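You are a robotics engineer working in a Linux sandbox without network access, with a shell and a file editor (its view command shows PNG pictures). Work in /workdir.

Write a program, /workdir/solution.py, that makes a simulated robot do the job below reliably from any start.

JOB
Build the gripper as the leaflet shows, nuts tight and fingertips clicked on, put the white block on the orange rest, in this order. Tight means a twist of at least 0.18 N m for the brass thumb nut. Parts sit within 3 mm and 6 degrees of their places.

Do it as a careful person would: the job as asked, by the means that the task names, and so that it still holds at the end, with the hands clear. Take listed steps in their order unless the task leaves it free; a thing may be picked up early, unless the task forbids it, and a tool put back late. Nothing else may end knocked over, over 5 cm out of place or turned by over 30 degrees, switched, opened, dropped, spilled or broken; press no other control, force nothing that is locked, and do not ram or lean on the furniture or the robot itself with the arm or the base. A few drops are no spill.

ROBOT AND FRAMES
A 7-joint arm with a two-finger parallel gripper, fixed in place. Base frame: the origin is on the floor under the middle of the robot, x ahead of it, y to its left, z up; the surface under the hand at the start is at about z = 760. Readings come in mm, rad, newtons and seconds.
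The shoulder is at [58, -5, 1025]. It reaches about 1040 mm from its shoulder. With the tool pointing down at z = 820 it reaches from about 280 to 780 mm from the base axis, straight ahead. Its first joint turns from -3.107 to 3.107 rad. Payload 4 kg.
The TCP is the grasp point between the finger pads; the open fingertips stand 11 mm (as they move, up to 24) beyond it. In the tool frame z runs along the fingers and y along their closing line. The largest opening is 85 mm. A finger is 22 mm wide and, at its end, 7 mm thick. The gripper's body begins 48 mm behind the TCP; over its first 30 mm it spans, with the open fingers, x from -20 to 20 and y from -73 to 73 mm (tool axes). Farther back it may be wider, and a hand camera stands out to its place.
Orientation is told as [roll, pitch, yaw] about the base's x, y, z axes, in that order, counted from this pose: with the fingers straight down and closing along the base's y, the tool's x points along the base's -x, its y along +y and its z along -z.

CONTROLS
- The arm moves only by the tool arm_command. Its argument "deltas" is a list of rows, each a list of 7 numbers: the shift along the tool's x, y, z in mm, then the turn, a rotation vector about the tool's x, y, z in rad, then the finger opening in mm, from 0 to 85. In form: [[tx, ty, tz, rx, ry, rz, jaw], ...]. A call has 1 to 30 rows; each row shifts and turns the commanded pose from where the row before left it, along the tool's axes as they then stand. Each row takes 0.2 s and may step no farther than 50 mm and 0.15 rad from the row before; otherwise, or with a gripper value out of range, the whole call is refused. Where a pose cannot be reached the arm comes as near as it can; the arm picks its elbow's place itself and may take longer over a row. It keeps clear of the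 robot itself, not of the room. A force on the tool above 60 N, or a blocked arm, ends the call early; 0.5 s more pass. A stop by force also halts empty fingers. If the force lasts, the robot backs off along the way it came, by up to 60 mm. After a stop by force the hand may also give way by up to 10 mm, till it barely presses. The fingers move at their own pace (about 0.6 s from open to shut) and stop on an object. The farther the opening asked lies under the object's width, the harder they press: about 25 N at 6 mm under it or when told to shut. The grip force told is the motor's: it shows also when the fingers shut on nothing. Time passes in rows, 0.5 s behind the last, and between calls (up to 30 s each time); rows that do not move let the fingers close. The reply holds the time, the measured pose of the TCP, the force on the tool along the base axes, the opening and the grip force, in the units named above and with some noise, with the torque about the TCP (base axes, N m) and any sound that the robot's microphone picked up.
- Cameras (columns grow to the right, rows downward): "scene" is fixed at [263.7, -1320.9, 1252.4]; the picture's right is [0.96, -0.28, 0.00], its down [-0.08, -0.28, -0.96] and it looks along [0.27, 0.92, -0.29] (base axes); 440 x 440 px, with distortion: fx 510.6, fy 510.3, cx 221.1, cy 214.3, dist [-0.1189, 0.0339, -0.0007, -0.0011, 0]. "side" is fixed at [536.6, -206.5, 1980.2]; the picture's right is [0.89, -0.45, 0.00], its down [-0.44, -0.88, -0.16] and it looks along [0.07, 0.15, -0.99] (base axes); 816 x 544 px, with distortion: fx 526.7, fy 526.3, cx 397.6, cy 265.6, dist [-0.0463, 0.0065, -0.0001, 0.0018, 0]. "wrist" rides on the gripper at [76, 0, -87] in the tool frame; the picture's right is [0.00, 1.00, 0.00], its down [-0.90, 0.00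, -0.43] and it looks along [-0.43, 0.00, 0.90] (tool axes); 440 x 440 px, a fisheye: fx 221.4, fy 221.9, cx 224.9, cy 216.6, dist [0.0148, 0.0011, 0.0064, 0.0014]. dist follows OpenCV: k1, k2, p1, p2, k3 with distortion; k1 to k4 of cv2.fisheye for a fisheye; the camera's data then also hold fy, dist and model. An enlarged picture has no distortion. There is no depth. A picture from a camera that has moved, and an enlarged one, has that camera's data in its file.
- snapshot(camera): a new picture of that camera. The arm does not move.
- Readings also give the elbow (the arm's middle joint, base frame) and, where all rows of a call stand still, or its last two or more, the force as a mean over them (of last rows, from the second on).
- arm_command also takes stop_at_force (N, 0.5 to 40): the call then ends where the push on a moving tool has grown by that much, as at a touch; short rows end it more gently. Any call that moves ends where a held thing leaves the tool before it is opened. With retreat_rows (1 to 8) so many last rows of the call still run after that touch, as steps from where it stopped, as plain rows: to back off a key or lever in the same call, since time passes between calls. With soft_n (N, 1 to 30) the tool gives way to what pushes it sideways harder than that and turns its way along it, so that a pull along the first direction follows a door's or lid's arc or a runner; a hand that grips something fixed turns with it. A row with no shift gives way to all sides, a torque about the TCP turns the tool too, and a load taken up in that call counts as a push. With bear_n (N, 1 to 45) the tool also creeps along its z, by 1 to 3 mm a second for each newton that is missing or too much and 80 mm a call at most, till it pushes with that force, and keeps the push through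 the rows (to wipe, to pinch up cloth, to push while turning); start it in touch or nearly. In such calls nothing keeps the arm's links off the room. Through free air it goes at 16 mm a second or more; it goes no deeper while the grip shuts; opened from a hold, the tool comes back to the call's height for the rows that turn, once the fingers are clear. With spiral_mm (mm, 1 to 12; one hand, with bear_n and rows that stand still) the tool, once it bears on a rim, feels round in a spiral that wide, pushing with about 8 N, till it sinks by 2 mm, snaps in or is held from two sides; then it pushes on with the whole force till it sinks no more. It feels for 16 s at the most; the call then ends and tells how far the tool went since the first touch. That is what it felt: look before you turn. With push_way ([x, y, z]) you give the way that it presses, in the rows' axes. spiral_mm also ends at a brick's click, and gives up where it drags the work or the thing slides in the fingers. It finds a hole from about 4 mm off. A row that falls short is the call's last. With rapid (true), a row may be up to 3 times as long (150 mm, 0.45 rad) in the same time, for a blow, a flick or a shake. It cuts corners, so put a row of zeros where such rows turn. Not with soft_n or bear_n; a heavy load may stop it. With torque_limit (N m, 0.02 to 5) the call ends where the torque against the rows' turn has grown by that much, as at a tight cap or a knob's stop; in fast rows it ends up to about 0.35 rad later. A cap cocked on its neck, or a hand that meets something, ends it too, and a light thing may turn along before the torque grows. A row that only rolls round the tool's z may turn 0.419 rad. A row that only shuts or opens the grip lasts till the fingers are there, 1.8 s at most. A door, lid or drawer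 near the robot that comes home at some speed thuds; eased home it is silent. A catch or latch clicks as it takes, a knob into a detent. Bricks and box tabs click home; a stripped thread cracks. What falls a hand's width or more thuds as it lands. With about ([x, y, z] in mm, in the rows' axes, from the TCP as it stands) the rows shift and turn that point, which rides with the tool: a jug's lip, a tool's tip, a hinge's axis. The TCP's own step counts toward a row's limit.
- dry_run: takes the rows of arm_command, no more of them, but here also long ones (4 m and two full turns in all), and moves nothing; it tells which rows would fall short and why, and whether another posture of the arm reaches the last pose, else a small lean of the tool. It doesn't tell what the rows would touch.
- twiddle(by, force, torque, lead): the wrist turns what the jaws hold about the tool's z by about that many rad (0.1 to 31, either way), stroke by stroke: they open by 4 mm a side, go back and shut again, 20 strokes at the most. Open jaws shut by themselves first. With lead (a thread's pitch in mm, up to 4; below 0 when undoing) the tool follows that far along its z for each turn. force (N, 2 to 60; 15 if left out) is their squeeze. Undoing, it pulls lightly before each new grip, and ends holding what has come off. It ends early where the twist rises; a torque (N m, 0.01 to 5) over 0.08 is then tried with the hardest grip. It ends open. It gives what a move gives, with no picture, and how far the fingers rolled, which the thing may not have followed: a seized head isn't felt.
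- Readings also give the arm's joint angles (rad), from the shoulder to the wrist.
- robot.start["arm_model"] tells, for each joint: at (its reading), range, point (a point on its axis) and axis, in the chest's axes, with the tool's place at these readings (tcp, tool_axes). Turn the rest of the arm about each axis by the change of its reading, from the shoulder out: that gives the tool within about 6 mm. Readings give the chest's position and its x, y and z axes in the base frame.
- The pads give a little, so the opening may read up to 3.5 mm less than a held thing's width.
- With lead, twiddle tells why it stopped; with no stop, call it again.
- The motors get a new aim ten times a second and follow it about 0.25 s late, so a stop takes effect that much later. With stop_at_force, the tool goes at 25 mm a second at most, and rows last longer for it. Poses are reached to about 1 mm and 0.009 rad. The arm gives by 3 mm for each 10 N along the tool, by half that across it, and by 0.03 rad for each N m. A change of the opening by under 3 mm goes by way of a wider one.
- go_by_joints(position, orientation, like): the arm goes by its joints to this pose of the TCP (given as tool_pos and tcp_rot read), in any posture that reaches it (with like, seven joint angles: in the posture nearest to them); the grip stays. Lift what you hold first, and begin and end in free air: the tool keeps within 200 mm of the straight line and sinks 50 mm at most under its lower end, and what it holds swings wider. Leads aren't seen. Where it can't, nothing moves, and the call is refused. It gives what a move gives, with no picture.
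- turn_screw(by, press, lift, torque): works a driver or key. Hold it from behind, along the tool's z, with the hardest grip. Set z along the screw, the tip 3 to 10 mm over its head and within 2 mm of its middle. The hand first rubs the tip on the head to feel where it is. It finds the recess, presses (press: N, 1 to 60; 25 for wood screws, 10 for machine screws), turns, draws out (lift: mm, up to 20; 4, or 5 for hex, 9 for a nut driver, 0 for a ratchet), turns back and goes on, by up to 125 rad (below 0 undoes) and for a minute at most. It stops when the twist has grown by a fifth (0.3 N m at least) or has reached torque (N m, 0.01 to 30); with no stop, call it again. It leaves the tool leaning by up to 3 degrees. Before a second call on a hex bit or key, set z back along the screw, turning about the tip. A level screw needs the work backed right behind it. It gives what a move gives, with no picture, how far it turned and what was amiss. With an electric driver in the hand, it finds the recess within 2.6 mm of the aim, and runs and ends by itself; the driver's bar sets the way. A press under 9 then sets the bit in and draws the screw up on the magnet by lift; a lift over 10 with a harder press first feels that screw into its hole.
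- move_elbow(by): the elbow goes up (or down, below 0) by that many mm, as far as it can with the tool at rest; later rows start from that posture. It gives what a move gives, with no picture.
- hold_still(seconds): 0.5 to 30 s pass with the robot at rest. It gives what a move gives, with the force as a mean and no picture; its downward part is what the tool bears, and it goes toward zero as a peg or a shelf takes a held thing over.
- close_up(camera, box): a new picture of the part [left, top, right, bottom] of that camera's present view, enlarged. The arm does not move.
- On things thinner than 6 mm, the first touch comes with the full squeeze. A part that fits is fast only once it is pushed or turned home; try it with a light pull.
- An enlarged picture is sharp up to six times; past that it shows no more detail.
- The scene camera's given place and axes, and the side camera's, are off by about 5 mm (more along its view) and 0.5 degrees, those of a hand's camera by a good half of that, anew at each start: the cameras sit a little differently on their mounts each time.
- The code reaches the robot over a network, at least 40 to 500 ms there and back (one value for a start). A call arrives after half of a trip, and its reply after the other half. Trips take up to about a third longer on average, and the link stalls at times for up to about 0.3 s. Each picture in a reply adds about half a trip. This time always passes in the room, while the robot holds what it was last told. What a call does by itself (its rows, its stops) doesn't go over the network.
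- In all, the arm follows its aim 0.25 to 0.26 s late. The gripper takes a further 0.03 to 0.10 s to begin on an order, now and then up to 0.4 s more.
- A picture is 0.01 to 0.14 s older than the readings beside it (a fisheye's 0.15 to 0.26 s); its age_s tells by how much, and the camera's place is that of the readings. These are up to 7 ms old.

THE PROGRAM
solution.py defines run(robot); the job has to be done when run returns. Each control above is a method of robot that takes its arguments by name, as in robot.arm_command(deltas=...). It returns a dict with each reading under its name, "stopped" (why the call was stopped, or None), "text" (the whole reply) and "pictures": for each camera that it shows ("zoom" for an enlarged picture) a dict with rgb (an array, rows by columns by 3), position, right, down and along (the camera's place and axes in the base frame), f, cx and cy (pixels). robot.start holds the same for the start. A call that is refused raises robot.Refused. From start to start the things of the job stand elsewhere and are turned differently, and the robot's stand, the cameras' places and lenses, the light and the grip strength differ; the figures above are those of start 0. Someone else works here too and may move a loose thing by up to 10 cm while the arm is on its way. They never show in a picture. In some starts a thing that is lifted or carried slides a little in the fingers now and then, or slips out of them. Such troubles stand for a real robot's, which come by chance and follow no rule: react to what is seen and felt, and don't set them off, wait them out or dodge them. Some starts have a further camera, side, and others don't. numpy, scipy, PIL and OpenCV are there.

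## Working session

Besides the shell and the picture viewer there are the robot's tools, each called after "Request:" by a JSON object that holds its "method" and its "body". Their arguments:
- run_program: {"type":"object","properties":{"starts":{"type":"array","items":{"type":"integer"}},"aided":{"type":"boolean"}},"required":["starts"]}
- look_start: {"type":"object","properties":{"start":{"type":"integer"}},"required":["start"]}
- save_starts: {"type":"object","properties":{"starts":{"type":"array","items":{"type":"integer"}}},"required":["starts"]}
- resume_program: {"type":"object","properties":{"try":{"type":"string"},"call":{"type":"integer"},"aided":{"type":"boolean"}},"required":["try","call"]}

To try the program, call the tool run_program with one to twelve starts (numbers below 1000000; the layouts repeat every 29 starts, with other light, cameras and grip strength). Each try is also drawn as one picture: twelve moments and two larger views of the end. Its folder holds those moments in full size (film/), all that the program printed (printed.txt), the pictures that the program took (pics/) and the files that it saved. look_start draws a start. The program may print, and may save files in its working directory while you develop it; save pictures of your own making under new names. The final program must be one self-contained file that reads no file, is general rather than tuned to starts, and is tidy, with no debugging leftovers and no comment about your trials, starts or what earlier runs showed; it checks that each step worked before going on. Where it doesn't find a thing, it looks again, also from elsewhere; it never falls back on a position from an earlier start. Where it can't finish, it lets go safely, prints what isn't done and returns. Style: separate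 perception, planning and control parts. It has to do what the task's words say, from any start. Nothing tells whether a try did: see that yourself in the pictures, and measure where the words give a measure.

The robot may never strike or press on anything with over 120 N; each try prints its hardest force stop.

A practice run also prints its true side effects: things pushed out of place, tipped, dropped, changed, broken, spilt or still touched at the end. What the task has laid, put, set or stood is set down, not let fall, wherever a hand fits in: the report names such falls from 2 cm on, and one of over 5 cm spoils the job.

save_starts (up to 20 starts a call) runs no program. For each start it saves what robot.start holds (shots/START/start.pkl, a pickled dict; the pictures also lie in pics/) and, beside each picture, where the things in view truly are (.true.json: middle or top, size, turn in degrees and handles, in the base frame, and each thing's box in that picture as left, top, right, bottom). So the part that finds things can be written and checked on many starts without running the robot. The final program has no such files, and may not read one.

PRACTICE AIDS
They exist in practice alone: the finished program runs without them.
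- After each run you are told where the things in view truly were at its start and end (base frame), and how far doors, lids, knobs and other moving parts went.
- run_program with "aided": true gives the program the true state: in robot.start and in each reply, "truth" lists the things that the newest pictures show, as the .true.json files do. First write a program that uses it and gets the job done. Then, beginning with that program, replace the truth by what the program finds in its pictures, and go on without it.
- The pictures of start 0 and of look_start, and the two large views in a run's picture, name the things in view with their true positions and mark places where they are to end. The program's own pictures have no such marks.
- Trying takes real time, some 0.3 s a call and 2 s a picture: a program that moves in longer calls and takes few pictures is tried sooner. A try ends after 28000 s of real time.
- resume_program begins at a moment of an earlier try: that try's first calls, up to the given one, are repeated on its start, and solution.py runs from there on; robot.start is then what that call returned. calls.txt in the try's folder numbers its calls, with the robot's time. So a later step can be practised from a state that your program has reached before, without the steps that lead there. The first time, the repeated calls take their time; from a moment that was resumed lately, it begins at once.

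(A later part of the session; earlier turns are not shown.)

```bash
cd /workdir && cat src/s15_shapes.py
```

```text
ARM_LENGTH, ARM_ANGLE = 55.0, 40 * DEG
GEAR_AXIS, LINK_AXIS, STUD, TAB = (-73.0, 18.0), (-41.0, 9.0), (-121.0, 37.0), (57.0, 29.0)
KNUCKLE = (GEAR_AXIS[0] + ARM_LENGTH * np.cos(ARM_ANGLE), GEAR_AXIS[1] + ARM_LENGTH * np.sin(ARM_ANGLE))
PLATE_Z, ARM_Z, FINGER_Z, DECK_Z, STUD_TOP = 40.0, 52.0, 60.0, 68.0, 85.0
GROOVE_Z = 11.1
REST_MIDDLE, REST_SIZE = np.array([82.0, 0.0, DECK_Z]), (122.0, 30.8)


def jig_shape():
    """The empty jig: origin under its middle, x toward the orange rest."""
    jig = Solid(spacing=2.5, voxel=1.0)
    jig.prism(rectangle(-144.8, 145.2, -75, 75), 0, 8, top=0.5, bottom=0, walls=0)
    jig.rim(rectangle(-138.5, -72, -71.7, -60.3), 8, 1)
    half = [(-29, 18.2), (-58.5, 49)] + arc(-128, 44, 5, 90, 180)
    jig.prism(half + mirrored(half), PLATE_Z - 3, PLATE_Z, [rectangle(-103.8, -62.2, 7.35, 28.65)], walls=0)
    jig.prism(rectangle(21.2, 143, -15.4, 15.4), DECK_Z - 4, DECK_Z, top=0.7)
    for side in (1, -1):
        jig.pin(STUD[0], side * STUD[1], 3, PLATE_Z, STUD_TOP, 1.2, 2.0)
        jig.pin(TAB[0], side * TAB[1], 7, 8, FINGER_Z)
        for x, y in (GEAR_AXIS, LINK_AXIS):
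            if (x, y * side) != GEAR_AXIS:
                jig.pin(x, side * y, 5.1, PLATE_Z, ARM_Z).pin(x, side * y, 3, ARM_Z, 65, 3, 1.6)
            along_arm = flat_pose(x, side * y, 0, side * ARM_ANGLE)

            def across(y0, y1):
                corners = at_height(rectangle(49.6, 60, *sorted((y0, y1))), 0)
                return [tuple(corner[:2]) for corner in apply(along_arm, corners)]

            jig.prism(across(-11.2, 11.2), 8, ARM_Z, top=0.4, bottom=0.4, walls=0.6)
            for ear in (1, -1):
                jig.prism(across(ear * 6.5, ear * 11.2), ARM_Z, 58.2, top=0.3, bottom=0, walls=0,
                          upper=across(ear * 10.8, ear * 11.6))
    return jig.done()


def servo_shape():
    body = rectangle(-29.8, 9.8, -9.8, 9.8)
    servo = Solid().prism(body, 0, 36, bottom=1).rim(body, 9.1, 0).rim(body, 20.3, 0)
    servo.prism(rectangle(-36.9, -29.8, -9, 9), 26, 28.5).prism(rectangle(9.8, 17, -9, 9), 26, 28.5)
    return servo.pin(0, 0, 5.5, 36, 38.2).pin(0, 0, 2.95, 38.2, 45.7, 1.7, 1.8).done()


def gear_arm_shape(teeth):
    root = 15.4
    angle = neck = np.degrees(np.arcsin(6.5 / root))
    outline = arc(ARM_LENGTH, 0, 6.5, -90, 90)
    for tooth in teeth:
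        flank = [(15.34, -1.4, 0), (17.8, -1.07, 0), (19.73, -0.43, 0), (19.73, 0.43, 0), (17.8, 1.07, 0)]
        outline += arc(0, 0, root, angle, tooth - 5.2)[:-1]
        outline += [tuple(corner[:2]) for corner in apply(flat_pose(0, 0, 0, tooth * DEG), flank)]
        angle = tooth + 5.2
    outline += arc(0, 0, root, angle, 360 - neck)
    arm = Solid().prism(outline, 0, 8, [circle(0, 0, 3.35)], bottom=0.5, walls=0.4)
    return arm.pin(ARM_LENGTH, 0, 3, 8, 21, 3, 1.6).done()


def link_shape():
    link = Solid().prism(arc(ARM_LENGTH, 0, 6.5, -90, 90) + arc(0, 0, 6.5, 90, 270), 0, 8, [circle(0, 0, 3.45)])
    return link.pin(ARM_LENGTH, 0, 3, 8, 21, 3, 1.6).done()


def finger_shape(side):
    outline = (arc(0, 0, 7.5, 74.3, 254.3) + [(29, -16), (64, -31.85)]
               + arc(97.7, -24.35, 7.5, -90, 90) + [(67.4, -16.85), (34.2, -1.7)])
    finger = Solid().prism(outline if side > 0 else mirrored(outline), 0, 7.8,
                           [circle(0, 0, 3.55), circle(32, -9 * side, 3.55)])
    y = -24.35 * side
    tab = rectangle(80.8, 94.9, y - 2.8, y + 2.8)
    finger.prism(tab, 7.8, 15, top=0.5, bottom=0)
    return finger.prism(tab, 15, 16.8, bottom=0, walls=0, upper=rectangle(82, 93.7, y - 2.1, y + 2.1)).done()


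def spacer_shape():
    return Solid(spacing=1.0).prism(circle(0, 0, 8), 0.2, 19.8, [circle(0, 0, 3.45)], bottom=1).done()


def cover_shape():
    half = arc(34.9, 12.7, 5, 0, 76) + [(3, 26), (-37.5, 26)] + arc(-48, 37, 10.5, 0, 180)
    holes = [circle(x, y * side, radius) for side in (1, -1)
             for x, y, radius in ((-48, 37, 3.5), (0, 18, 3.8), (32, 9, 3.8))]
    return Solid(spacing=2.0).prism(half + mirrored(half), 0.1, 7.9, holes, bottom=1).done()


def nut_shape():
    bore = [circle(0, 0, 3.35)]
    nut = Solid(spacing=1.0).prism(circle(0, 0, 12.78), 4, 15, bore, bottom=1)
    return nut.prism(circle(0, 0, 7), 0, 4, bore, top=0, bottom=1).done()


def fingertip_shape():
    return Solid(spacing=1.0).prism(rectangle(-15, 15, -10.85, 10.85), 0.1, 16.9, bottom=1).done()


def block_shape():
    return Solid(spacing=2.5).prism(rectangle(-58.5, 58.5, -12, 12), 0, 16).done()


def slab_shape(length_x, length_y, height):
    """A board or box that lies on the table."""
    outline = rectangle(-length_x / 2, length_x / 2, -length_y / 2, length_y / 2)
    return Solid(spacing=5.0, voxel=2.0).prism(outline, 0, height, bottom=0, walls=0).done()


# Two opposite faces by which a part can be held. The frame lies midway between them, with y along
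# the closing line; the faces reach half_x and half_z from there.
Pinch = namedtuple("Pinch", "frame width half_x half_z cost", defaults=[0.0])
LENGTHWISE, FLATWISE = turn(Z * np.pi / 2), turn(X * np.pi / 2)


class Kind:
    """A sort of part: its shape and colour, how it can be held, and the turns that leave it the same."""

    def __init__(self, name, solid, colour, pinches, spins=1, flips=False, topples=False, rights_itself=0.0):
        self.name, self.solid, self.colour, self.pinches = name, solid, colour, pinches
        self.is_round, self.topples, self.rights_itself = spins > 2, topples, rights_itself
        self.twins = np.array([turn(Z * 2 * np.pi * spin / spins) @ turn(X * np.pi * flip)
                               for flip in range(1 + flips) for spin in range(spins)])

    def is_usual(self, up):
        """Whether it is common for the part to lie with this direction of its own pointing up."""
        return up[2] > 0.55 or (self.topples and up[2] > -0.35)

    def twin_frames(self, frame):
        centre = self.solid.centre
        if self.is_round and abs(frame[2, 2]) < 0.999:
            frame = pose(frame[:3, 3], axes_along(frame[:3, 2], Z))
        return np.array([frame @ pose(centre - twin @ centre, twin) for twin in self.twins])


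BY_THE_PIN = [Pinch(flat_pose(ARM_LENGTH, 0, 13.5, yaw * DEG), 6, 2.5, 4.5, 1.3) for yaw in range(0, 180, 30)]


def gear_arm(name, teeth):
    pinches = [Pinch(pose((35, 0, 4)), 13, 20, 4), Pinch(pose((30, 0, 4), FLATWISE), 8, 20, 6.5, 0.5)]
    return Kind(name, gear_arm_shape(teeth), "grey", pinches + BY_THE_PIN, rights_itself=40 * DEG)


def finger(name, side):
    bends = np.array([(0, 0, 3.9), (31.6, -8.9 * side, 3.9), (65.7, -24.35 * side, 3.9), (97.7, -24.35 * side, 3.9)])
    pinches = [Pinch(flat_pose(*(start + end) / 2, heading(end - start)), 15, length(end - start) / 2, 3.9, cost)
               for start, end, cost in zip(bends, bends[1:], (0.0, 0.3, 1.0))]
    tab = (87.85, -24.35 * side, 11.5)
    pinches += [Pinch(pose(tab), 5.6, 7, 3.5, 1.4), Pinch(pose(tab, LENGTHWISE), 14.1, 2.8, 3.5, 1.5)]
    return Kind(name, finger_shape(side), "grey", pinches, rights_itself=40 * DEG)


JIG, MAT = jig_shape(), slab_shape(270, 210, 10)
SERVO = Kind("servo", servo_shape(), "dark",
             [Pinch(pose((-10, 0, 18)), 19.6, 19.8, 18), Pinch(pose((-10, 0, 13), LENGTHWISE), 39.6, 9.8, 13, 0.2),
              Pinch(pose((-10, 0, 27.2), LENGTHWISE), 53.9, 9, 1.3, 0.6),
              Pinch(pose((-10, 0, 32.5), LENGTHWISE), 39.6, 9.8, 3.5, 0.4)], topples=True)
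DRIVEN_ARM = gear_arm("gear arm with seven teeth", range(170, 291, 20))
IDLE_ARM = gear_arm("gear arm with six teeth", range(80, 181, 20))
LINK = Kind("link", link_shape(), "grey",
            [Pinch(pose((27.5, 0, 4)), 13, 27.5, 4), Pinch(pose((27.5, 0, 4), LENGTHWISE), 68, 2.5, 4, 0.8)]
            + BY_THE_PIN, topples=True, rights_itself=38 * DEG)
LEFT_FINGER, RIGHT_FINGER = finger("left finger", 1), finger("right finger", -1)
SPACER = Kind("spacer", spacer_shape(), "white", [Pinch(pose((0, 0, 10)), 16, 2.5, 9.8)],
              spins=24, flips=True, topples=True, rights_itself=12 * DEG)
COVER = Kind("cover", cover_shape(), "red",
             [Pinch(pose((-17, 0, 4)), 52, 20, 3.9)]
             + [Pinch(pose((-48, side * 34, 4), LENGTHWISE), 21, 6, 3.9, 1.3) for side in (1, -1)], flips=True)
NUT = Kind("thumb nut", nut_shape(), "brass", [Pinch(pose((0, 0, 9.5)), 25.5, 3.5, 5.5)],
           spins=24, topples=True, rights_itself=12 * DEG)
FINGERTIP = Kind("fingertip", fingertip_shape(), "blue",
                 [Pinch(pose((0, 0, 8.5)), 21.7, 15, 8.4), Pinch(pose((0, 0, 8.5), LENGTHWISE), 30, 10.8, 8.4, 0.1)],
                 spins=2, topples=True, rights_itself=25 * DEG)
BLOCK = Kind("white block", block_shape(), "white", [Pinch(pose((0, 0, 8)), 24, 58, 8)], spins=2, flips=True)

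# The job in its order: each part with its place in the jig's frame.
Step = namedtuple("Step", "kind seat")
STEPS = [Step(SERVO, flat_pose(*GEAR_AXIS, 14)),
         Step(DRIVEN_ARM, flat_pose(*GEAR_AXIS, ARM_Z, ARM_ANGLE)),
         Step(IDLE_ARM, flat_pose(GEAR_AXIS[0], -GEAR_AXIS[1], ARM_Z, -ARM_ANGLE)),
         *(Step(LINK, flat_pose(LINK_AXIS[0], side * LINK_AXIS[1], ARM_Z, side * ARM_ANGLE)) for side in (1, -1)),
         Step(LEFT_FINGER, flat_pose(*KNUCKLE, FINGER_Z)),
         Step(RIGHT_FINGER, flat_pose(KNUCKLE[0], -KNUCKLE[1], FINGER_Z)),
         *(Step(SPACER, flat_pose(STUD[0], side * STUD[1], PLATE_Z)) for side in (1, -1)),
         Step(COVER, flat_pose(GEAR_AXIS[0], 0, FINGER_Z)),
         *(Step(NUT, flat_pose(STUD[0], side * STUD[1], DECK_Z)) for side in (1, -1)),
         *(Step(FINGERTIP, flat_pose(TAB[0], side * TAB[1], DECK_Z)) for side in (1, -1)),
         Step(BLOCK, pose(REST_MIDDLE))]
KINDS = list(dict.fromkeys(step.kind for step in STEPS))


# The robot's own hand

WRIST_LENGTH, UPPER_ARM, FOREARM = 309.5, 421.0, 314.0
CAMERA_IN_TOOL = pose((76.2, 0, -85.5), axes_along((-0.43, 0, 0.903), Y))
DOWN = np.diag([-1.0, 1.0, -1.0])
PAD_WIDTH, PAD_LENGTH, WIDEST = 22.0, 37.5, 85.0


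def tip_reach(opening):
    """How far the fingertips stand beyond the TCP."""
    return np.sqrt(57.15 ** 2 - (opening / 2 - 5.5) ** 2) - 32.95


def hand_boxes(opening, closed_to=None):
    """The hand as boxes (low corner, high corner) in the tool frame; the first two are the pads.

    With closed_to, the pads' boxes reach as far down as the pads come on their way to that width.
    """
    half, tip = opening / 2, tip_reach(opening)
    lowest = tip if closed_to is None else max(tip, tip_reach(closed_to))
    one_side = [((-11, half, tip - PAD_LENGTH), (11, half + 7, lowest)),
                ((-11, half + 7, tip - PAD_LENGTH), (11, half + 13, tip - 6)),
                ((-14, half, tip - 55), (14, half + 30, tip - PAD_LENGTH)),
                ((-20, min(half, 12), -95), (20, max(63, half + 32), tip - 55))]
    boxes = []
    for (x0, y0, z0), (x1, y1, z1) in one_side:
        boxes += [((x0, y0, z0), (x1, y1, z1)), ((x0, -y1, z0), (x1, -y0, z1))]
    boxes += [((-20, -40, -97), (20, 40, -48)), ((-40, -40, -WRIST_LENGTH - 45), (40, 40, -97)),
              ((40, -15, -122), (98, 15, -80)), ((35, -49, -166), (78, 49, -126)), ((-55, -18, -124), (-30, 18, -79))]
    return np.array(boxes, float)


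@lru_cache(maxsize=None)
def hand_shape(opening):
    """What of the hand can stand in the hand camera's way (opening in whole mm)."""
    hand = Solid(spacing=50.0, voxel=1.0)
    for low, high in hand_boxes(opening)[:9] + [[-1.5], [1.5]]:
        hand.prism(rectangle(low[0], high[0], low[1], high[1]), max(low[2], -70), high[2], walls=0)
    return hand.done()
```

```bash
cd /workdir && cat src/s20_view.py src/s25_bench.py
```

```text
# ======================================================================================
# Perception: pictures and the fit of a shape to their edges
# ======================================================================================

def camera_pose(picture):
    axes = np.column_stack([picture["right"], picture["down"], picture["along"]])
    return pose(picture["position"], Rotation.from_matrix(axes).as_matrix())


class View:
    """An enlarged (pinhole) picture with its camera's pose, and what stood in its way."""

    def __init__(self, picture, mount=None, blockers=()):
        self.rgb = np.ascontiguousarray(picture["rgb"])
        self.f, self.middle = picture["f"], np.array([picture["cx"], picture["cy"]], float)
        self.told = camera_pose(picture)
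        self.frame = self.told if mount is None else self.told @ mount
        self.blockers = list(blockers)
        self._slopes = None

    @property
    def eye(self):
        return self.frame[:3, 3]

    def project(self, points):
        local = (np.asarray(points, float) - self.eye) @ self.frame[:3, :3]
        return self.middle + self.f * local[..., :2] / np.maximum(local[..., 2:], 1e-3)

    def ground_point(self, z):
        """What the middle of the picture shows at a given height."""
        ray = self.frame[:3, :3] @ np.r_[(np.array(self.rgb.shape[1::-1]) / 2 - self.middle) / self.f, 1.0]
        return self.eye + ray * (z - self.eye[2]) / ray[2]

    def shows(self, pixels, margin=2):
        size = np.array(self.rgb.shape[1::-1])
        return np.all((pixels > margin) & (pixels < size - 1 - margin), axis=-1)

    def blocked(self, points):
        hidden = np.zeros(len(points), bool)
        for solid, frame in self.blockers:
            back = inverse(frame)
            hidden |= solid.hides(apply(back, points), apply(back, self.eye))
        return hidden

    def pixel_size(self, point):
        return float((point - self.eye) @ self.frame[:3, 2]) / self.f

    def slopes(self):
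        """Colour gradients along columns and rows, and the local brightness."""
        if self._slopes is None:
            smooth = cv2.GaussianBlur(self.rgb.astype(np.float32), (0, 0), 0.9)
            self._slopes = (cv2.Sobel(smooth, -1, 1, 0, scale=0.125), cv2.Sobel(smooth, -1, 0, 1, scale=0.125),
                            cv2.blur(smooth.mean(2), (7, 7)))
        return self._slopes


def sample(image, pixels):
    pixels = pixels.astype(np.float32)
    return cv2.remap(image, pixels[..., 0], pixels[..., 1], cv2.INTER_LINEAR, borderMode=cv2.BORDER_REPLICATE)


Matches = namedtuple("Matches", "index points pixels normals offsets strength weights")


def match_edges(view, solid, frame, reach, limit=450):
    """For the shape's visible edge points, the likeliest picture edge within reach (pixels)."""
    index, outline = solid.edges_seen_from(apply(inverse(frame), view.eye))
    every = len(index) // limit + 1
    index, outline = index[::every], outline[::every]
    points = apply(frame, solid.points[index])
    pixels = view.project(points)
    keep = view.shows(pixels, 3)
    keep[keep] = ~view.blocked(points[keep])
    if keep.sum() < 5:
        return None
    index, outline, points, pixels = index[keep], outline[keep], points[keep], pixels[keep]
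    tangents = unit(view.project(points + 0.1 * solid.tangents[index] @ frame[:3, :3].T) - pixels)
    normals = np.c_[-tangents[:, 1], tangents[:, 0]]
    steps = np.arange(-np.ceil(reach) - 1, np.ceil(reach) + 1.1)
    line = pixels[:, None] + steps[:, None] * normals[:, None]
    by_column, by_row, brightness = view.slopes()
    along_line = [line + shift * tangents[:, None] for shift in (-1.5, 0, 1.5)]
    slope_u = sum(sample(by_column, spot) for spot in along_line) / 3
    slope_v = sum(sample(by_row, spot) for spot in along_line) / 3
    n_u, n_v = normals[:, 0, None, None], normals[:, 1, None, None]
    across = np.sqrt(np.mean((slope_u * n_u + slope_v * n_v) ** 2, axis=2))
    lengthwise = np.sqrt(np.mean((slope_v * n_u - slope_u * n_v) ** 2, axis=2))
    left, mid, right = across[:, :-2], across[:, 1:-1], across[:, 2:]
    contrast = ((across - 1.2 * lengthwise - 0.25) / (sample(brightness, line) + 40))[:, 1:-1]
    strength = np.where((mid > left) & (mid >= right), np.maximum(contrast, 0), 0)
    strength = strength / (strength + 0.015)
    offsets = steps[1:-1] + 0.5 * (left - right) / np.minimum(left - 2 * mid + right, -1e-6) * (strength > 0)
    best = np.argmax(strength ** 2 * np.exp(-1.5 * (offsets / reach) ** 2), axis=1)
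    rows = np.arange(len(index))
    weights = solid.weights[index] * np.where(outline, 1.0, 0.7)
    return Matches(index, points, pixels, normals, offsets[rows, best], strength[rows, best], weights)


def pixel_pull(view, matches):
    """How each match's offset changes as its point moves in the base frame (pixels per mm)."""
    local = (matches.points - view.eye) @ view.frame[:3, :3]
    depth = local[:, 2:]
    inward = -np.sum(matches.normals * local[:, :2], axis=1, keepdims=True) / depth
    return (view.f / depth * np.c_[matches.normals, inward]) @ view.frame[:3, :3].T


def robust_step(jacobian, offsets, weights, scale, stiffness, strain):
    """Least-squares step that plays down outliers, with springs toward the expected values."""
    step = np.zeros(jacobian.shape[1])
    for narrowing in (1.5, 1.0, 0.7):
        rest = (offsets - jacobian @ step) / (scale * narrowing)
        weighted = jacobian.T * (weights / (1 + rest ** 2) ** 2)
        step = np.linalg.solve(weighted @ jacobian + stiffness + 1e-3 * np.eye(len(step)),
                               weighted @ offsets - stiffness @ strain)
    return step


def support(views, solid, frame, tolerance=1.2):
    """Share (0 to 1) of the shape's visible edges that the pictures bear out."""
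    found = total = 0.0
    for view in views:
        matches = match_edges(view, solid, frame, 2 * tolerance)
        if matches is not None:
            found += np.sum(matches.weights * matches.strength * np.exp(-0.5 * (matches.offsets / tolerance) ** 2))
            total += matches.weights.sum()
    return found / total if total > 12 else 0.0


def fit_pose(views, solid, frame, reach=4.0, expected=None, springs=None, rounds=9):
    """Moves the shape from a first guess (good to about reach mm) onto the pictures' edges.

    springs is a 6 x 6 stiffness (shift of the shape's centre, then turn, in base axes) that
    draws the result toward the expected pose.
    """
    expected = frame if expected is None else expected
    springs = np.zeros((6, 6)) if springs is None else springs
    damping = np.diag([0.3] * 3 + [0.3 * solid.radius ** 2] * 3)
    for progress in np.minimum(np.linspace(0, 1.25, rounds), 1):
        centre = apply(frame, solid.centre)
        rows, offsets, weights, scales = [], [], [], []
        for view in views:
            pixels = max(2.0, reach / view.pixel_size(centre)) ** (1 - progress) * 2.0 ** progress
            matches = match_edges(view, solid, frame, pixels)
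            if matches is not None:
                pull = pixel_pull(view, matches)
                rows.append(np.c_[pull, np.cross(matches.points - centre, pull)])
                offsets.append(matches.offsets)
                weights.append(matches.weights * matches.strength ** 2)
                scales.append(np.full(len(pull), 0.6 * pixels))
        if not rows:
            break
        strain = np.r_[centre - apply(expected, solid.centre), turn_vector(frame[:3, :3] @ expected[:3, :3].T)]
        strain = np.linalg.solve(springs + damping, springs @ strain)
        step = robust_step(np.vstack(rows), np.concatenate(offsets), np.concatenate(weights),
                           np.concatenate(scales), springs + damping, strain)
        frame = shifted(turned_about(frame, step[3:], centre), step[:3])
    return frame


# ======================================================================================
# Perception: the jig and the camera's mount
# ======================================================================================

def lens_pixels(picture, points):
    """Where points show in a whole (distorted) picture."""
    local = apply(inverse(camera_pose(picture)), np.atleast_2d(points))
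    dist, off_axis = np.asarray(picture["dist"], float), np.maximum(np.hypot(local[:, 0], local[:, 1]), 1e-9)
    if picture["model"] == "fisheye":
        angle = np.arctan2(off_axis, local[:, 2])
        spread = angle * np.polyval(np.r_[dist[::-1], 1], angle ** 2)
    else:
        slope = off_axis / np.maximum(local[:, 2], 1e-3)
        spread = slope * np.polyval([dist[4], dist[1], dist[0], 1], np.minimum(slope ** 2, 2.0))
    scale = np.array([picture["f"], picture["fy"]]) * (spread / off_axis)[:, None]
    return np.array([picture["cx"], picture["cy"]]) + scale * local[:, :2]


class Chart:
    """A level, rectangular piece of the room, divided into square cells."""

    def __init__(self, frame, half_x, half_y, cell):
        self.frame, self.half, self.cell = frame, np.array([half_x, half_y], float), cell
        columns, rows = np.meshgrid(*(np.arange(int(2 * half / cell) + 1) for half in self.half))
        self.points = self.places(np.dstack([columns, rows]))

    def places(self, cells):
        flat = np.asarray(cells, float) * self.cell - self.half
        return apply(self.frame, np.concatenate([flat, np.zeros_like(flat[..., :1])], axis=-1))

    def cells(self, points):
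        return (apply(inverse(self.frame), points)[..., :2] + self.half) / self.cell

    def painted(self, rgb, project):
        """The chart in the colours of a picture (black outside it), given how points map to its pixels."""
        pixels = project(self.points.reshape(-1, 3)).reshape(*self.points.shape[:2], 2)
        pixels = np.clip(pixels, -10, 5000).astype(np.float32)
        return cv2.remap(np.ascontiguousarray(rgb), pixels[..., 0], pixels[..., 1], cv2.INTER_LINEAR)

    def rectangles(self, mask):
        """The mask's patches as (frame with x along the longer side, length, width, fill)."""
        found = []
        for contour in cv2.findContours(mask.astype(np.uint8), cv2.RETR_EXTERNAL, cv2.CHAIN_APPROX_SIMPLE)[0]:
            if len(contour) < 4:
                continue
            corners = self.places(cv2.boxPoints(cv2.minAreaRect(contour)))
            sides = sorted([corners[1] - corners[0], corners[2] - corners[1]], key=length)
            fill = cv2.contourArea(contour) * self.cell ** 2 / max(length(sides[0]) * length(sides[1]), 1.0)
            found.append((flat_pose(*corners.mean(0), heading(sides[1])),
                          length(sides[1]) + self.cell, length(sides[0]) + self.cell, fill))
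        return found


def hue_saturation_value(rgb):
    """Hue in degrees, saturation and value from 0 to 1."""
    return cv2.split(cv2.cvtColor(rgb.astype(np.float32) / 255, cv2.COLOR_RGB2HSV))


def orange_rests(rgb, project, table_z):
    """Where a picture shows something like the orange rest: (misfit, frame), best first."""
    chart = Chart(flat_pose(300, 0, table_z + DECK_Z), 550, 850, 2.0)
    hue, saturation, value = hue_saturation_value(chart.painted(rgb, project))
    found = []
    for least_saturation in (0.55, 0.35):
        orange = (hue > 10) & (hue < 45) & (saturation > least_saturation) & (value > 0.45)
        for frame, long_side, short_side, fill in chart.rectangles(orange):
            misfit = abs(long_side - REST_SIZE[0]) / 20 + abs(short_side - REST_SIZE[1]) / 14 + max(0, 0.8 - fill) * 5
            if misfit < 2:
                found.append((misfit + 0.55 - least_saturation, frame))
    return sorted(found, key=lambda entry: entry[0])


def level_springs(hold_height):
    """Springs for fit_pose that keep a thing level, and maybe at its height."""
    return np.diag([0, 0, 1e5 if hold_height else 0, 1e9, 1e9, 0])


def fit_jig_roughly(views, rest):
    """The jig's pose and its support, from where the orange rest seems to be."""
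    fits = []
    for yaw in (0, np.pi):
        guess = rest @ flat_pose(0, 0, 0, yaw) @ pose(-REST_MIDDLE)
        for offset in ((0, 0, 0), (12, 0, 0), (-12, 0, 0), (0, 12, 0), (0, -12, 0)):
            frame = fit_pose(views, JIG, guess @ pose(offset), 12, springs=level_springs(False), rounds=12)
            fits.append((support(views, JIG, frame), frame))
            if fits[-1][0] > 0.45:
                return fits[-1]
    return max(fits, key=lambda fit: fit[0])


def guess_mount(views, jig):
    """A first guess of the camera's true seat on the hand, and of the jig's pose, from where each picture has it."""
    rows, shifts = [0.05 * np.eye(6)[3:]], [np.zeros(3)]
    for view in views:
        view.frame = view.told
        fits = [fit_pose([view], JIG, shifted(jig, offset), 9, springs=np.diag([0, 0, 0, 1e9, 1e9, 1e7]), rounds=12)
                for offset in (0 * X, 7 * X, -7 * X, 7 * Y, -7 * Y)]
        best = max(fits, key=partial(support, [view], JIG))
        trust = support([view], JIG, best) ** 2
        rows.append(trust * np.c_[np.eye(3), -view.told[:3, :3]])
        shifts.append(trust * (best[:3, 3] - jig[:3, 3]))
    step = np.linalg.lstsq(np.vstack(rows), np.concatenate(shifts), rcond=None)[0]
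    return pose(step[3:]), shifted(jig, step[:3])


def calibrate(views, mount, jig, hold_height):
    """Fits the camera's true seat on the hand, and the jig's pose, to pictures from several sides."""
    springs = np.diag(np.r_[np.diag(level_springs(hold_height)), [2.0] * 3, [5e5] * 3])
    for reach in (14, 12, 10, 8, 6, 5, 4, 3, 2.5, 2, 2, 2):
        rows, offsets, weights = [], [], []
        for view in views:
            view.frame = view.told @ mount
            matches = match_edges(view, JIG, jig, reach, limit=1200)
            if matches is None:
                continue
            pull = pixel_pull(view, matches)
            camera_pull, local = pull @ view.frame[:3, :3], apply(inverse(view.frame), matches.points)
            rows.append(np.c_[pull, np.cross(matches.points - jig[:3, 3], pull),
                              -camera_pull, -np.cross(local, camera_pull)])
            offsets.append(matches.offsets)
            weights.append(matches.weights * matches.strength ** 2)
        strain = np.r_[np.zeros(6), mount[:3, 3], turn_vector(mount)]
        step = robust_step(np.vstack(rows), np.concatenate(offsets), np.concatenate(weights),
                           0.6 * reach, springs, strain)
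        jig = shifted(turned_about(jig, step[3:6], jig[:3, 3]), step[:3])
        mount = mount @ pose(step[6:9], turn(step[9:]))
    for view in views:
        view.frame = view.told @ mount
    return mount, jig
```

```bash
cd /workdir && cat src/s30_find.py
```

```text
# ======================================================================================
# Perception: finding the loose parts
# ======================================================================================

EDGE_BINS, TEMPLATE_POINTS = 12, 48
Sighting = namedtuple("Sighting", "kind frame grade evidence")


class Ground:
    """The table, and the boards and boxes that lie on it as (solid, frame)."""

    def __init__(self, table_z):
        self.table_z, self.slabs = table_z, []

    def height(self, points, margin=0.0):
        heights = np.full(np.shape(points)[:-1], self.table_z)
        for solid, frame in self.slabs:
            over = np.all(np.abs(apply(inverse(frame), points)[..., :2]) < solid.high[:2] + margin, axis=-1)
            heights = np.where(over, np.maximum(heights, frame[2, 3] + solid.high[2]), heights)
        return heights

    def gap(self, points, margin=0.0):
        return float(np.min(points[:, 2] - self.height(points, margin)))


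def sphere_points(count):
    z = 1 - 2 * (np.arange(count) + 0.5) / count
    around = np.arange(count) * np.pi * (3 - np.sqrt(5))
    return np.c_[np.sqrt(1 - z * z) * np.cos(around), np.sqrt(1 - z * z) * np.sin(around), z]


VIEW_DIRECTIONS = sphere_points(240)


def fair_weights(places, normals, weights, near):
    """Weights for edge points in a picture such that edges which fall together count once,
    and such that all sides of the outline count about alike, however short they are."""
    offsets = places[:, None] - places
    crowd = (dot(offsets, offsets) < near ** 2) & (np.abs(normals @ normals.T) > 0.8)
    once = weights / crowd.sum(1)
    outward = normals * np.where(dot(normals, places - places.mean(0)) < 0, -1, 1)[:, None]
    alike = (outward @ outward.T > 0.92) @ once
    return once, once / (alike + 0.06 * once.sum())


@lru_cache(maxsize=None)
def template_points(solid):
    """For each of the view directions, a fixed number of the edge points that show from there."""
    table = []
    for direction in VIEW_DIRECTIONS:
        index, outline = solid.edges_seen_from(solid.centre + 300 * direction)
        axes = axes_along(direction, X)[:, :2]
        normals = unit(np.cross(solid.tangents[index], direction) @ axes)
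        weights = solid.weights[index] * np.where(outline, 1.0, 0.6)
        weights = np.cumsum(fair_weights(solid.points[index] @ axes, normals, weights, 2.6)[1])
        shares = (np.arange(TEMPLATE_POINTS) + 0.5) / TEMPLATE_POINTS
        table.append(index[np.searchsorted(weights, shares * weights[-1])])
    return np.array(table)


@lru_cache(maxsize=None)
def attitudes(kind, spacing_degrees, anyhow):
    """The rotations in which a part may lie, with the height of its middle over its lowest point."""
    solid, ups = kind.solid, []
    depth = solid.centre - solid.corners
    for up in np.vstack([Z, Y, -Y, X, -X, -Z, sphere_points(1500)]):
        is_new = not ups or np.max(kind.twins @ up @ np.transpose(ups)) < np.cos(spacing_degrees * DEG)
        if is_new and np.max(depth @ up) < np.max(depth[:, 2]) + 12 and (anyhow or kind.is_usual(up)):
            ups.append(up)
    yaws = np.linspace(0, 2 * np.pi, 4 * int(max(0.3 * solid.radius, 5)), endpoint=False)
    rotations = np.array([turn(Z * yaw) @ turn(shortest_turn(up, Z)) for up in ups for yaw in yaws])
    return rotations, np.max(rotations[:, 2] @ depth.T, axis=1)


def colour_classes(rgb):
    """For each colour of parts, which pixels could have it."""
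    hue, saturation, value = hue_saturation_value(rgb)
    brownish_or_bluish = ((hue > 8) & (hue < 50) & (value < 0.6)) | ((hue > 180) & (hue < 212))
    pale = saturation < np.where(brownish_or_bluish, 0.17, 0.3)
    red = ((hue < 11) | (hue > 335)) & (saturation > 0.25) & (value > 0.2)
    brass = (hue > 29) & (hue < 70) & (saturation > 0.45)
    return {"grey": pale, "white": pale & (value > 0.35), "red": red,
            "brass": brass | ((value > 0.9) & (hue < 100)),
            "blue": (hue > 198) & (hue < 235) & (saturation > 0.38),
            "dark": (pale & (value < 0.6)) | red | brass}


def turn_apart(kind, a, b):
    """The angle between two rotations of a part, given its symmetry."""
    return np.arccos(np.clip((np.max(np.einsum("ij,kij->k", a.T @ b, kind.twins)) - 1) / 2, -1, 1))


class Scan:
    """A picture laid flat on a level chart, for finding parts by their colours and outlines."""

    BORDER = 90

    def __init__(self, view, middle, half):
        self.view, self.chart = view, Chart(pose(middle), half, half, 1.0)
        self.known = view.shows(view.project(self.chart.points), 1)
        smooth = cv2.GaussianBlur(view.rgb, (0, 0), max(0.3, 0.4 / view.pixel_size(middle)))
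        self.rgb = self.chart.painted(smooth, view.project)

    def flattened(self, points):
        """The chart's cells in which points show."""
        eye = self.view.eye
        return self.chart.cells(eye + (points - eye) * (self.chart.frame[2, 3] - eye[2]) / (points - eye)[..., 2:])

    @cached_property
    def responses(self):
        """For each direction, how clear an edge across it runs through or near each cell."""
        smooth = cv2.GaussianBlur(self.rgb.astype(np.float32), (0, 0), 0.7)
        by_x, by_y = cv2.Sobel(smooth, -1, 1, 0, scale=0.125), cv2.Sobel(smooth, -1, 0, 1, scale=0.125)
        xx, yy, xy = (by_x * by_x).mean(2), (by_y * by_y).mean(2), (by_x * by_y).mean(2)
        contrast = np.maximum(np.sqrt(xx + yy) - 0.5, 0) / (cv2.blur(smooth.mean(2), (5, 5)) + 40)
        contrast *= cv2.erode(self.known.astype(np.uint8), np.ones((7, 7), np.uint8))
        peak = contrast / np.maximum(cv2.dilate(contrast, np.ones((3, 3), np.uint8)), 1e-6)
        strength, doubled = peak ** 2 * contrast / (contrast + 0.02), np.arctan2(2 * xy, xx - yy)
        layers = []
        for angle in np.arange(EDGE_BINS) * 2 * np.pi / EDGE_BINS:
            layer = strength * np.maximum(np.cos(doubled - angle), 0) ** 2
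            layers.append(sum(cv2.dilate(layer, cv2.getStructuringElement(cv2.MORPH_ELLIPSE, (size, size)))
                              for size in (3, 5, 7)) / 3)
        border = (0, 0), (self.BORDER, self.BORDER), (self.BORDER, self.BORDER)
        return np.pad((255 * np.array(layers)).astype(np.uint8), border)

    @cached_property
    def seeds(self):
        """For each colour of parts, the cells where the middle of such a part could show."""
        filled = np.where(self.known[..., None], self.rgb, np.median(self.rgb[self.known], axis=0).astype(np.uint8))
        usual = cv2.medianBlur(filled, 71).astype(int)
        change = filled - usual
        odd = np.abs(change).max(2) + 1.5 * np.ptp(change, axis=2) > 14 + 0.12 * usual.max(2)
        colour, bright = colour_classes(self.rgb), self.rgb.max(2)

        def patches(mask, least_width, margin):
            discs = [cv2.getStructuringElement(cv2.MORPH_ELLIPSE, (size, size))
                     for size in (least_width, least_width + 2 * margin)]
            return cv2.dilate(cv2.erode(mask.astype(np.uint8), discs[0]), discs[1]) > 0

        marks = (colour["red"] | colour["brass"]) & odd & (bright > 70)
        return {"grey": patches(odd & colour["grey"] & (bright > 50), 7, 1),
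                "white": patches(odd & colour["white"] & (bright > 140), 4, 3),
                "brass": patches(odd & colour["brass"] & (bright > 70), 6, 3),
                "blue": patches(odd & colour["blue"], 9, 0),
                "red": patches(colour["red"] & (bright > 90), 29, -6),
                "dark": (patches(odd & colour["dark"] & (bright < 140), 11, 2)
                         | patches(marks, 3, 16) & patches(colour["dark"], 11, 0) & ~patches(marks, 15, 4))}

    def search(self, kind, cells, floor_z, spacing_degrees, anyhow, keep):
        """The best distinct poses of a part whose middle shows in one of the cells, as (score, frame)."""
        solid, eye = kind.solid, self.view.eye
        rotations, heights = attitudes(kind, spacing_degrees, anyhow)

        def middles(cell, z):
            ray = self.chart.places(cell) - eye
            return eye + ray * (np.asarray(z)[..., None] - eye[2]) / ray[2]

        centres = middles(cells.mean(0), floor_z + heights)
        facing = np.einsum("nji,nj->ni", rotations, eye - centres) @ VIEW_DIRECTIONS.T
        index = template_points(solid)[np.argmax(facing, axis=1)]
        points = centres[:, None] + (solid.points[index] - solid.centre) @ rotations.transpose(0, 2, 1)
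        flat = self.flattened(points)
        along = self.flattened(points + solid.tangents[index] @ rotations.transpose(0, 2, 1)) - flat
        bins = np.rint(np.arctan2(-along[..., 0], along[..., 1]) * EDGE_BINS / np.pi).astype(np.int32) % EDGE_BINS
        offsets = np.clip(np.rint(flat - cells.mean(0)), -self.BORDER, self.BORDER).astype(np.int32) + self.BORDER
        rows, columns = self.responses.shape[1:]
        places = (bins * rows + offsets[..., 1]) * columns + offsets[..., 0]
        scores = np.zeros((len(rotations), len(cells)), np.uint16)
        for place in places.T:
            scores += self.responses.ravel()[place[:, None] + cells[:, 1] * columns + cells[:, 0]]
        found = []
        for best in np.argsort(scores.max(1))[::-1][:40 * keep]:
            rotation, cell = rotations[best], np.argmax(scores[best])
            if all(turn_apart(kind, rotation, other[:3, :3]) > 1.4 * spacing_degrees * DEG for _, other in found):
                place = middles(cells[cell], floor_z + heights[best]) - rotation @ solid.centre
                found.append((scores[best, cell] / (255 * TEMPLATE_POINTS), pose(place, rotation)))
                if len(found) == keep:
                    break
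        return found


def middle_of(kind, frame):
    return apply(frame, kind.solid.centre)


def colour_grade(view, kind, frame):
    """How well (0 to 1) a part's outline is filled with its colour, and holds that colour in."""
    points = apply(frame, kind.solid.skin)
    pixels, size = view.project(points), view.pixel_size(middle_of(kind, frame))
    shown = view.shows(pixels[::3]) & ~view.blocked(points[::3])
    if shown.sum() < 10:
        return 0.0
    inside = sample(view.rgb, pixels[::3][shown][None])
    coloured = colour_classes(inside)[kind.colour][0]
    corner = pixels.min(0) - 10 / size
    cells = np.rint((pixels - corner) * size).astype(int)
    mask = np.ones(cells.max(0) + 11, np.uint8)
    mask[cells[:, 0], cells[:, 1]] = 0
    ring = corner + np.argwhere(np.abs(cv2.distanceTransform(mask, cv2.DIST_L2, 3) - 4) < 0.6) / size
    outside = sample(view.rgb, ring[None])[0].astype(float)
    own = np.median(inside[0], axis=0)
    leak = np.mean(np.abs(outside - own).max(1) < 3 + 0.08 * own.max())
    return min(1.0, 0.25 + coloured.mean()) * min(1.0, 0.2 + shown.mean()) * np.clip(1.1 - 2 * leak, 0.5, 1)


def judged(views, kind, frame):
    """A sighting: how well the pictures bear out its edges and colour, and how much edge it explains."""
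    grades, edges = np.zeros((2, len(views)))
    for number, view in enumerate(views):
        matches = match_edges(view, kind.solid, frame, 2.4, limit=300)
        if matches is not None:
            near = 2.6 / view.pixel_size(middle_of(kind, frame))
            once, fair = fair_weights(matches.pixels, matches.normals, matches.weights, near)
            hits = matches.strength * np.exp(-0.5 * (matches.offsets / 1.2) ** 2)
            grades[number] = np.average(hits, weights=fair) * colour_grade(view, kind, frame)
            edges[number] = 5.2 * once.sum()
    return Sighting(kind, frame, grades.mean(), (grades.mean() - 0.3) * edges.mean())


def fit_on_ground(view, kind, frame, ground):
    """A part's pose from one picture: how far away it is follows from its lying on the ground."""
    for reach, rounds in ((4.0, 5), (2.5, 4)):
        ray = middle_of(kind, frame) - view.eye
        drop = np.clip(ground.gap(apply(frame, kind.solid.corners), -2), -12, 12)
        frame = shifted(frame, -ray * drop / ray[2])
        frame = fit_pose([view], kind.solid, frame, reach, springs=np.diag([0, 0, 10, 0, 0, 0]), rounds=rounds)
    return frame


def overlap(a, b):
    """Whether two sightings claim the same room, and so cannot both be true."""
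    if length(middle_of(a.kind, a.frame) - middle_of(b.kind, b.frame)) > a.kind.solid.radius + b.kind.solid.radius:
        return False
    small, large = sorted((a, b), key=lambda sighting: sighting.kind.solid.radius)
    points = [apply(sighting.frame, sighting.kind.solid.skin)[:, :2] for sighting in (small, large)]
    return np.mean(cKDTree(points[1]).query(points[0][::5])[0] < 2.5) > 0.4


def distinct(sightings):
    kept = []
    for sighting in sorted(sightings, key=lambda sighting: -sighting.evidence):
        if not any(overlap(sighting, other) for other in kept):
            kept.append(sighting)
    return kept


def find_parts(scan, kinds, ground, allowed, anyhow):
    """Sightings of loose parts in one wide picture, among the allowed cells of its scan."""
    sightings = []
    for kind in kinds:
        cells = np.argwhere((scan.seeds[kind.colour] & scan.known & allowed)[::3, ::3])[:, ::-1] * 3
        groups, guesses = cells[:, 0] // 45 * 100 + cells[:, 1] // 45, []
        for group in np.unique(groups):
            some = cells[groups == group]
            floor_z = min(ground.height(scan.chart.places(some)).mean(), ground.table_z + 10)
            guesses += scan.search(kind, some, floor_z, 28, anyhow, keep=2)
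        tried = []
        for score, frame in sorted(guesses, key=lambda guess: -guess[0]):
            rivals = [other for other, place in tried if length(place - middle_of(kind, frame)) < kind.solid.radius]
            if score > 0.36 and len(rivals) < 3 and score > 0.85 * max(rivals, default=0):
                tried.append((score, middle_of(kind, frame)))
                sighting = judged([scan.view], kind, fit_on_ground(scan.view, kind, frame, ground))
                if sighting.grade > 0.3:
                    sightings.append(sighting)
    return distinct(sightings)


def settled(views, kind, frame, ground):
    """The best sighting near a pose. A part that may well lie flat on one of its sides is taken to."""
    solid = kind.solid
    free = judged(views, kind, fit_pose(views, solid, frame, 1.5, rounds=5))
    up = free.frame[2, :3]
    sides = [Z, -Z] + ([unit(up * (1, 1, 0))] if kind.is_round else [X, -X, Y, -Y])
    side = max(sides, key=lambda side: side @ up)
    if angle_between(side, up) > 25 * DEG:
        return free
    level = turned_about(free.frame, shortest_turn(free.frame[:3, :3] @ side, Z), middle_of(kind, free.frame))
    level = fit_pose(views, solid, level, 2.5, springs=level_springs(False), rounds=7)
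    gap = ground.gap(apply(level, solid.corners), -1)
    if abs(gap) < 2.5:
        level = fit_pose(views, solid, shifted(level, -Z * gap), 1.0, springs=level_springs(True), rounds=4)
    level = judged(views, kind, level)
    return level if level.grade > free.grade - (0.07 if abs(gap) < 2.5 else 0.0) else free


def line_darkness(views, frame, line, normals, across):
    """How much darker a line on a part is than what lies a step across it, or None where it does not show."""
    profiles = []
    lines = apply(frame, line + np.linspace(-2, 2, 17)[:, None, None] * across)
    for view in views:
        facing = (dot(normals @ frame[:3, :3].T, unit(view.eye - lines[8])) > 0.25) & ~view.blocked(lines[8])
        if facing.any():
            profiles.append(np.log(sample(view.rgb, view.project(lines[:, facing])).mean(2) + 10))
    if not profiles:
        return None
    profile = np.hstack(profiles).mean(1)
    return float(np.max(np.minimum(profile[:-8], profile[8:]) - profile[4:-4]))


def right_way_up(views, frame):
    """A fingertip's outline is the same upside down, but it has a slot below and a groove near its top."""
    places, directions = spread_along(rectangle(-15, 15, -10.85, 10.85), 0.5)

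    def likelihood(option):
        groove = line_darkness(views, option, at_height(places, GROOVE_Z), np.cross(at_height(directions, 0), Z), Z)
        slot = line_darkness(views, option, np.linspace(-5 * X, 5 * X, 20), -Z, 4.5 * Y)
        return (groove or 0.0) + (0.0 if slot is None else min(slot, 0.3) - 0.12)

    return max(frame, turned_about(frame, frame[:3, 0] * np.pi, middle_of(FINGERTIP, frame)), key=likelihood)


def identify(views, kinds, near, ground, anyhow=False):
    """The sighting that best explains close pictures of the spot near a point."""
    guesses, floor_z = [], float(ground.height(near))
    for view in views:
        scan = Scan(view, near, max(kind.solid.radius for kind in kinds) + 25)
        cells = np.argwhere(np.linalg.norm(scan.chart.points - near, axis=2)[::2, ::2] < 15)[:, ::-1] * 2
        for kind in kinds:
            guesses += [(score, kind, frame, view) for score, frame in scan.search(kind, cells, floor_z, 16, anyhow, 5)]
    guesses.sort(key=lambda guess: -guess[0] * guess[1].solid.radius ** 0.2)
    sightings = []
    for _, kind, frame, view in guesses[:12]:
        frame = fit_pose(views, kind.solid, fit_on_ground(view, kind, frame, ground), 5.0, rounds=10)
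        sighting = judged(views, kind, frame)
        afloat = abs(ground.gap(apply(frame, kind.solid.corners), -1))
        sightings.append(sighting._replace(evidence=sighting.evidence * np.clip(1.1 - afloat / 25, 0.6, 1)))
    best = max(sightings, key=lambda sighting: sighting.evidence)
    best = settled(views, best.kind, best.frame, ground)
    return best._replace(frame=right_way_up(views, best.frame)) if best.kind is FINGERTIP else best


def find_mats(views, jig):
    """The blue mats beside the jig, as (solid, frame)."""
    chart = Chart(jig @ pose(Z * MAT.high[2]), 700, 350, 3.0)
    blue = np.zeros(chart.points.shape[:2], bool)
    for view in views:
        hue, saturation, value = hue_saturation_value(chart.painted(view.rgb, view.project))
        blue |= (hue > 180) & (hue < 216) & (saturation > 0.14) & (value > 0.35)
    blue &= np.abs(apply(inverse(jig), chart.points)[..., 0]) > JIG.high[0] + 6
    blue = cv2.morphologyEx(blue.astype(np.uint8), cv2.MORPH_OPEN, np.ones((13, 13), np.uint8))
    mats = []
    for frame, long_side, short_side, _ in chart.rectangles(blue):
        if long_side * short_side > 0.6 * 4 * MAT.high[0] * MAT.high[1]:
            mats.append((MAT, fit_pose(views, MAT, frame @ pose(-Z * MAT.high[2]), 12, springs=level_springs(True))))
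    return mats


def find_block(view, table_z):
    """The best sighting of the white block in a wide picture, at whatever height it lies, or None."""
    chart = Chart(pose(view.ground_point(table_z)), 330, 330, 1.5)
    _, saturation, value = hue_saturation_value(chart.painted(view.rgb, view.project))
    white = cv2.morphologyEx(((saturation < 0.15) & (value > 0.6)).astype(np.uint8), cv2.MORPH_OPEN, np.ones((9, 9)))
    size, sightings = BLOCK.solid.high - BLOCK.solid.low, []
    for patch, long_side, short_side, fill in chart.rectangles(white):
        for top in table_z + size[2] + np.arange(0, 200, 15):
            scale = (view.eye[2] - top) / (view.eye[2] - table_z)
            spare = size[0] - scale * long_side
            if fill > 0.8 and 0.9 < scale * short_side / size[1] < 1.35 and -14 < spare < 55:
                middle = view.eye + scale * (patch[:3, 3] - view.eye) - Z * size[2]
                for end in (-1, 1) if spare > 8 else (0,):
                    guess = pose(middle + end * spare / 2 * patch[:3, 0], patch[:3, :3])
                    sightings.append(judged([view], BLOCK, fit_pose([view], BLOCK.solid, guess, 5,
                                                                    springs=level_springs(False))))
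    return max(sightings, key=lambda sighting: sighting.grade, default=None)


def find_carton(view, block, table_z):
    """The box on which the block lies, as (solid, frame); a generous one if its outline is unclear."""
    chart = Chart(block, 220, 160, 2.0)
    hue, saturation, value = hue_saturation_value(chart.painted(view.rgb, view.project))
    light = (value > 0.5) & (((hue > 20) & (hue < 55) & (saturation < 0.6)) | (saturation < 0.15))
    frame, size = block, (270, 120)
    for patch, *sides, fill in chart.rectangles(cv2.morphologyEx(light.astype(np.uint8), cv2.MORPH_OPEN, np.ones((9, 9)))):
        if fill > 0.8 and sides[1] < 150 and np.all(np.abs(apply(inverse(patch), block[:3, 3])[:2]) < np.divide(sides, 2)):
            frame, size = patch, sides
    height = block[2, 3] - table_z
    return slab_shape(*size, height), shifted(frame, -Z * height)


def find_in_hand(view, kind, expected):
    """Where a held part is: it can have slid along the pads and turned about the closing line."""
    axes, pivot = view.tool[:3, :3], view.tool[:3, 3] + 18 * view.tool[:3, 2]

    def fitted(guess, reach, slide_springs):
        springs = [axes @ np.diag(stiffness) @ axes.T for stiffness in (slide_springs, (3e6, 2e3, 3e6))]
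        return judged([view], kind, fit_pose([view], kind.solid, guess, reach, expected, block_diag(*springs)))

    best = fitted(expected, 1.5, (150, 300, 80))
    if best.grade < 0.55 or length(middle_of(kind, best.frame) - middle_of(kind, expected)) > 1.2:
        for slide, pitch in itertools.product((0 * X, 3 * Z, 7 * Z, 3 * X, -3 * X), (0, -0.15, 0.15)):
            other = fitted(shifted(turned_about(expected, axes[:, 1] * pitch, pivot), axes @ slide), 3.0, (10, 300, 2))
            if other.grade > best.grade + 0.03:
                best = other
    return best
```

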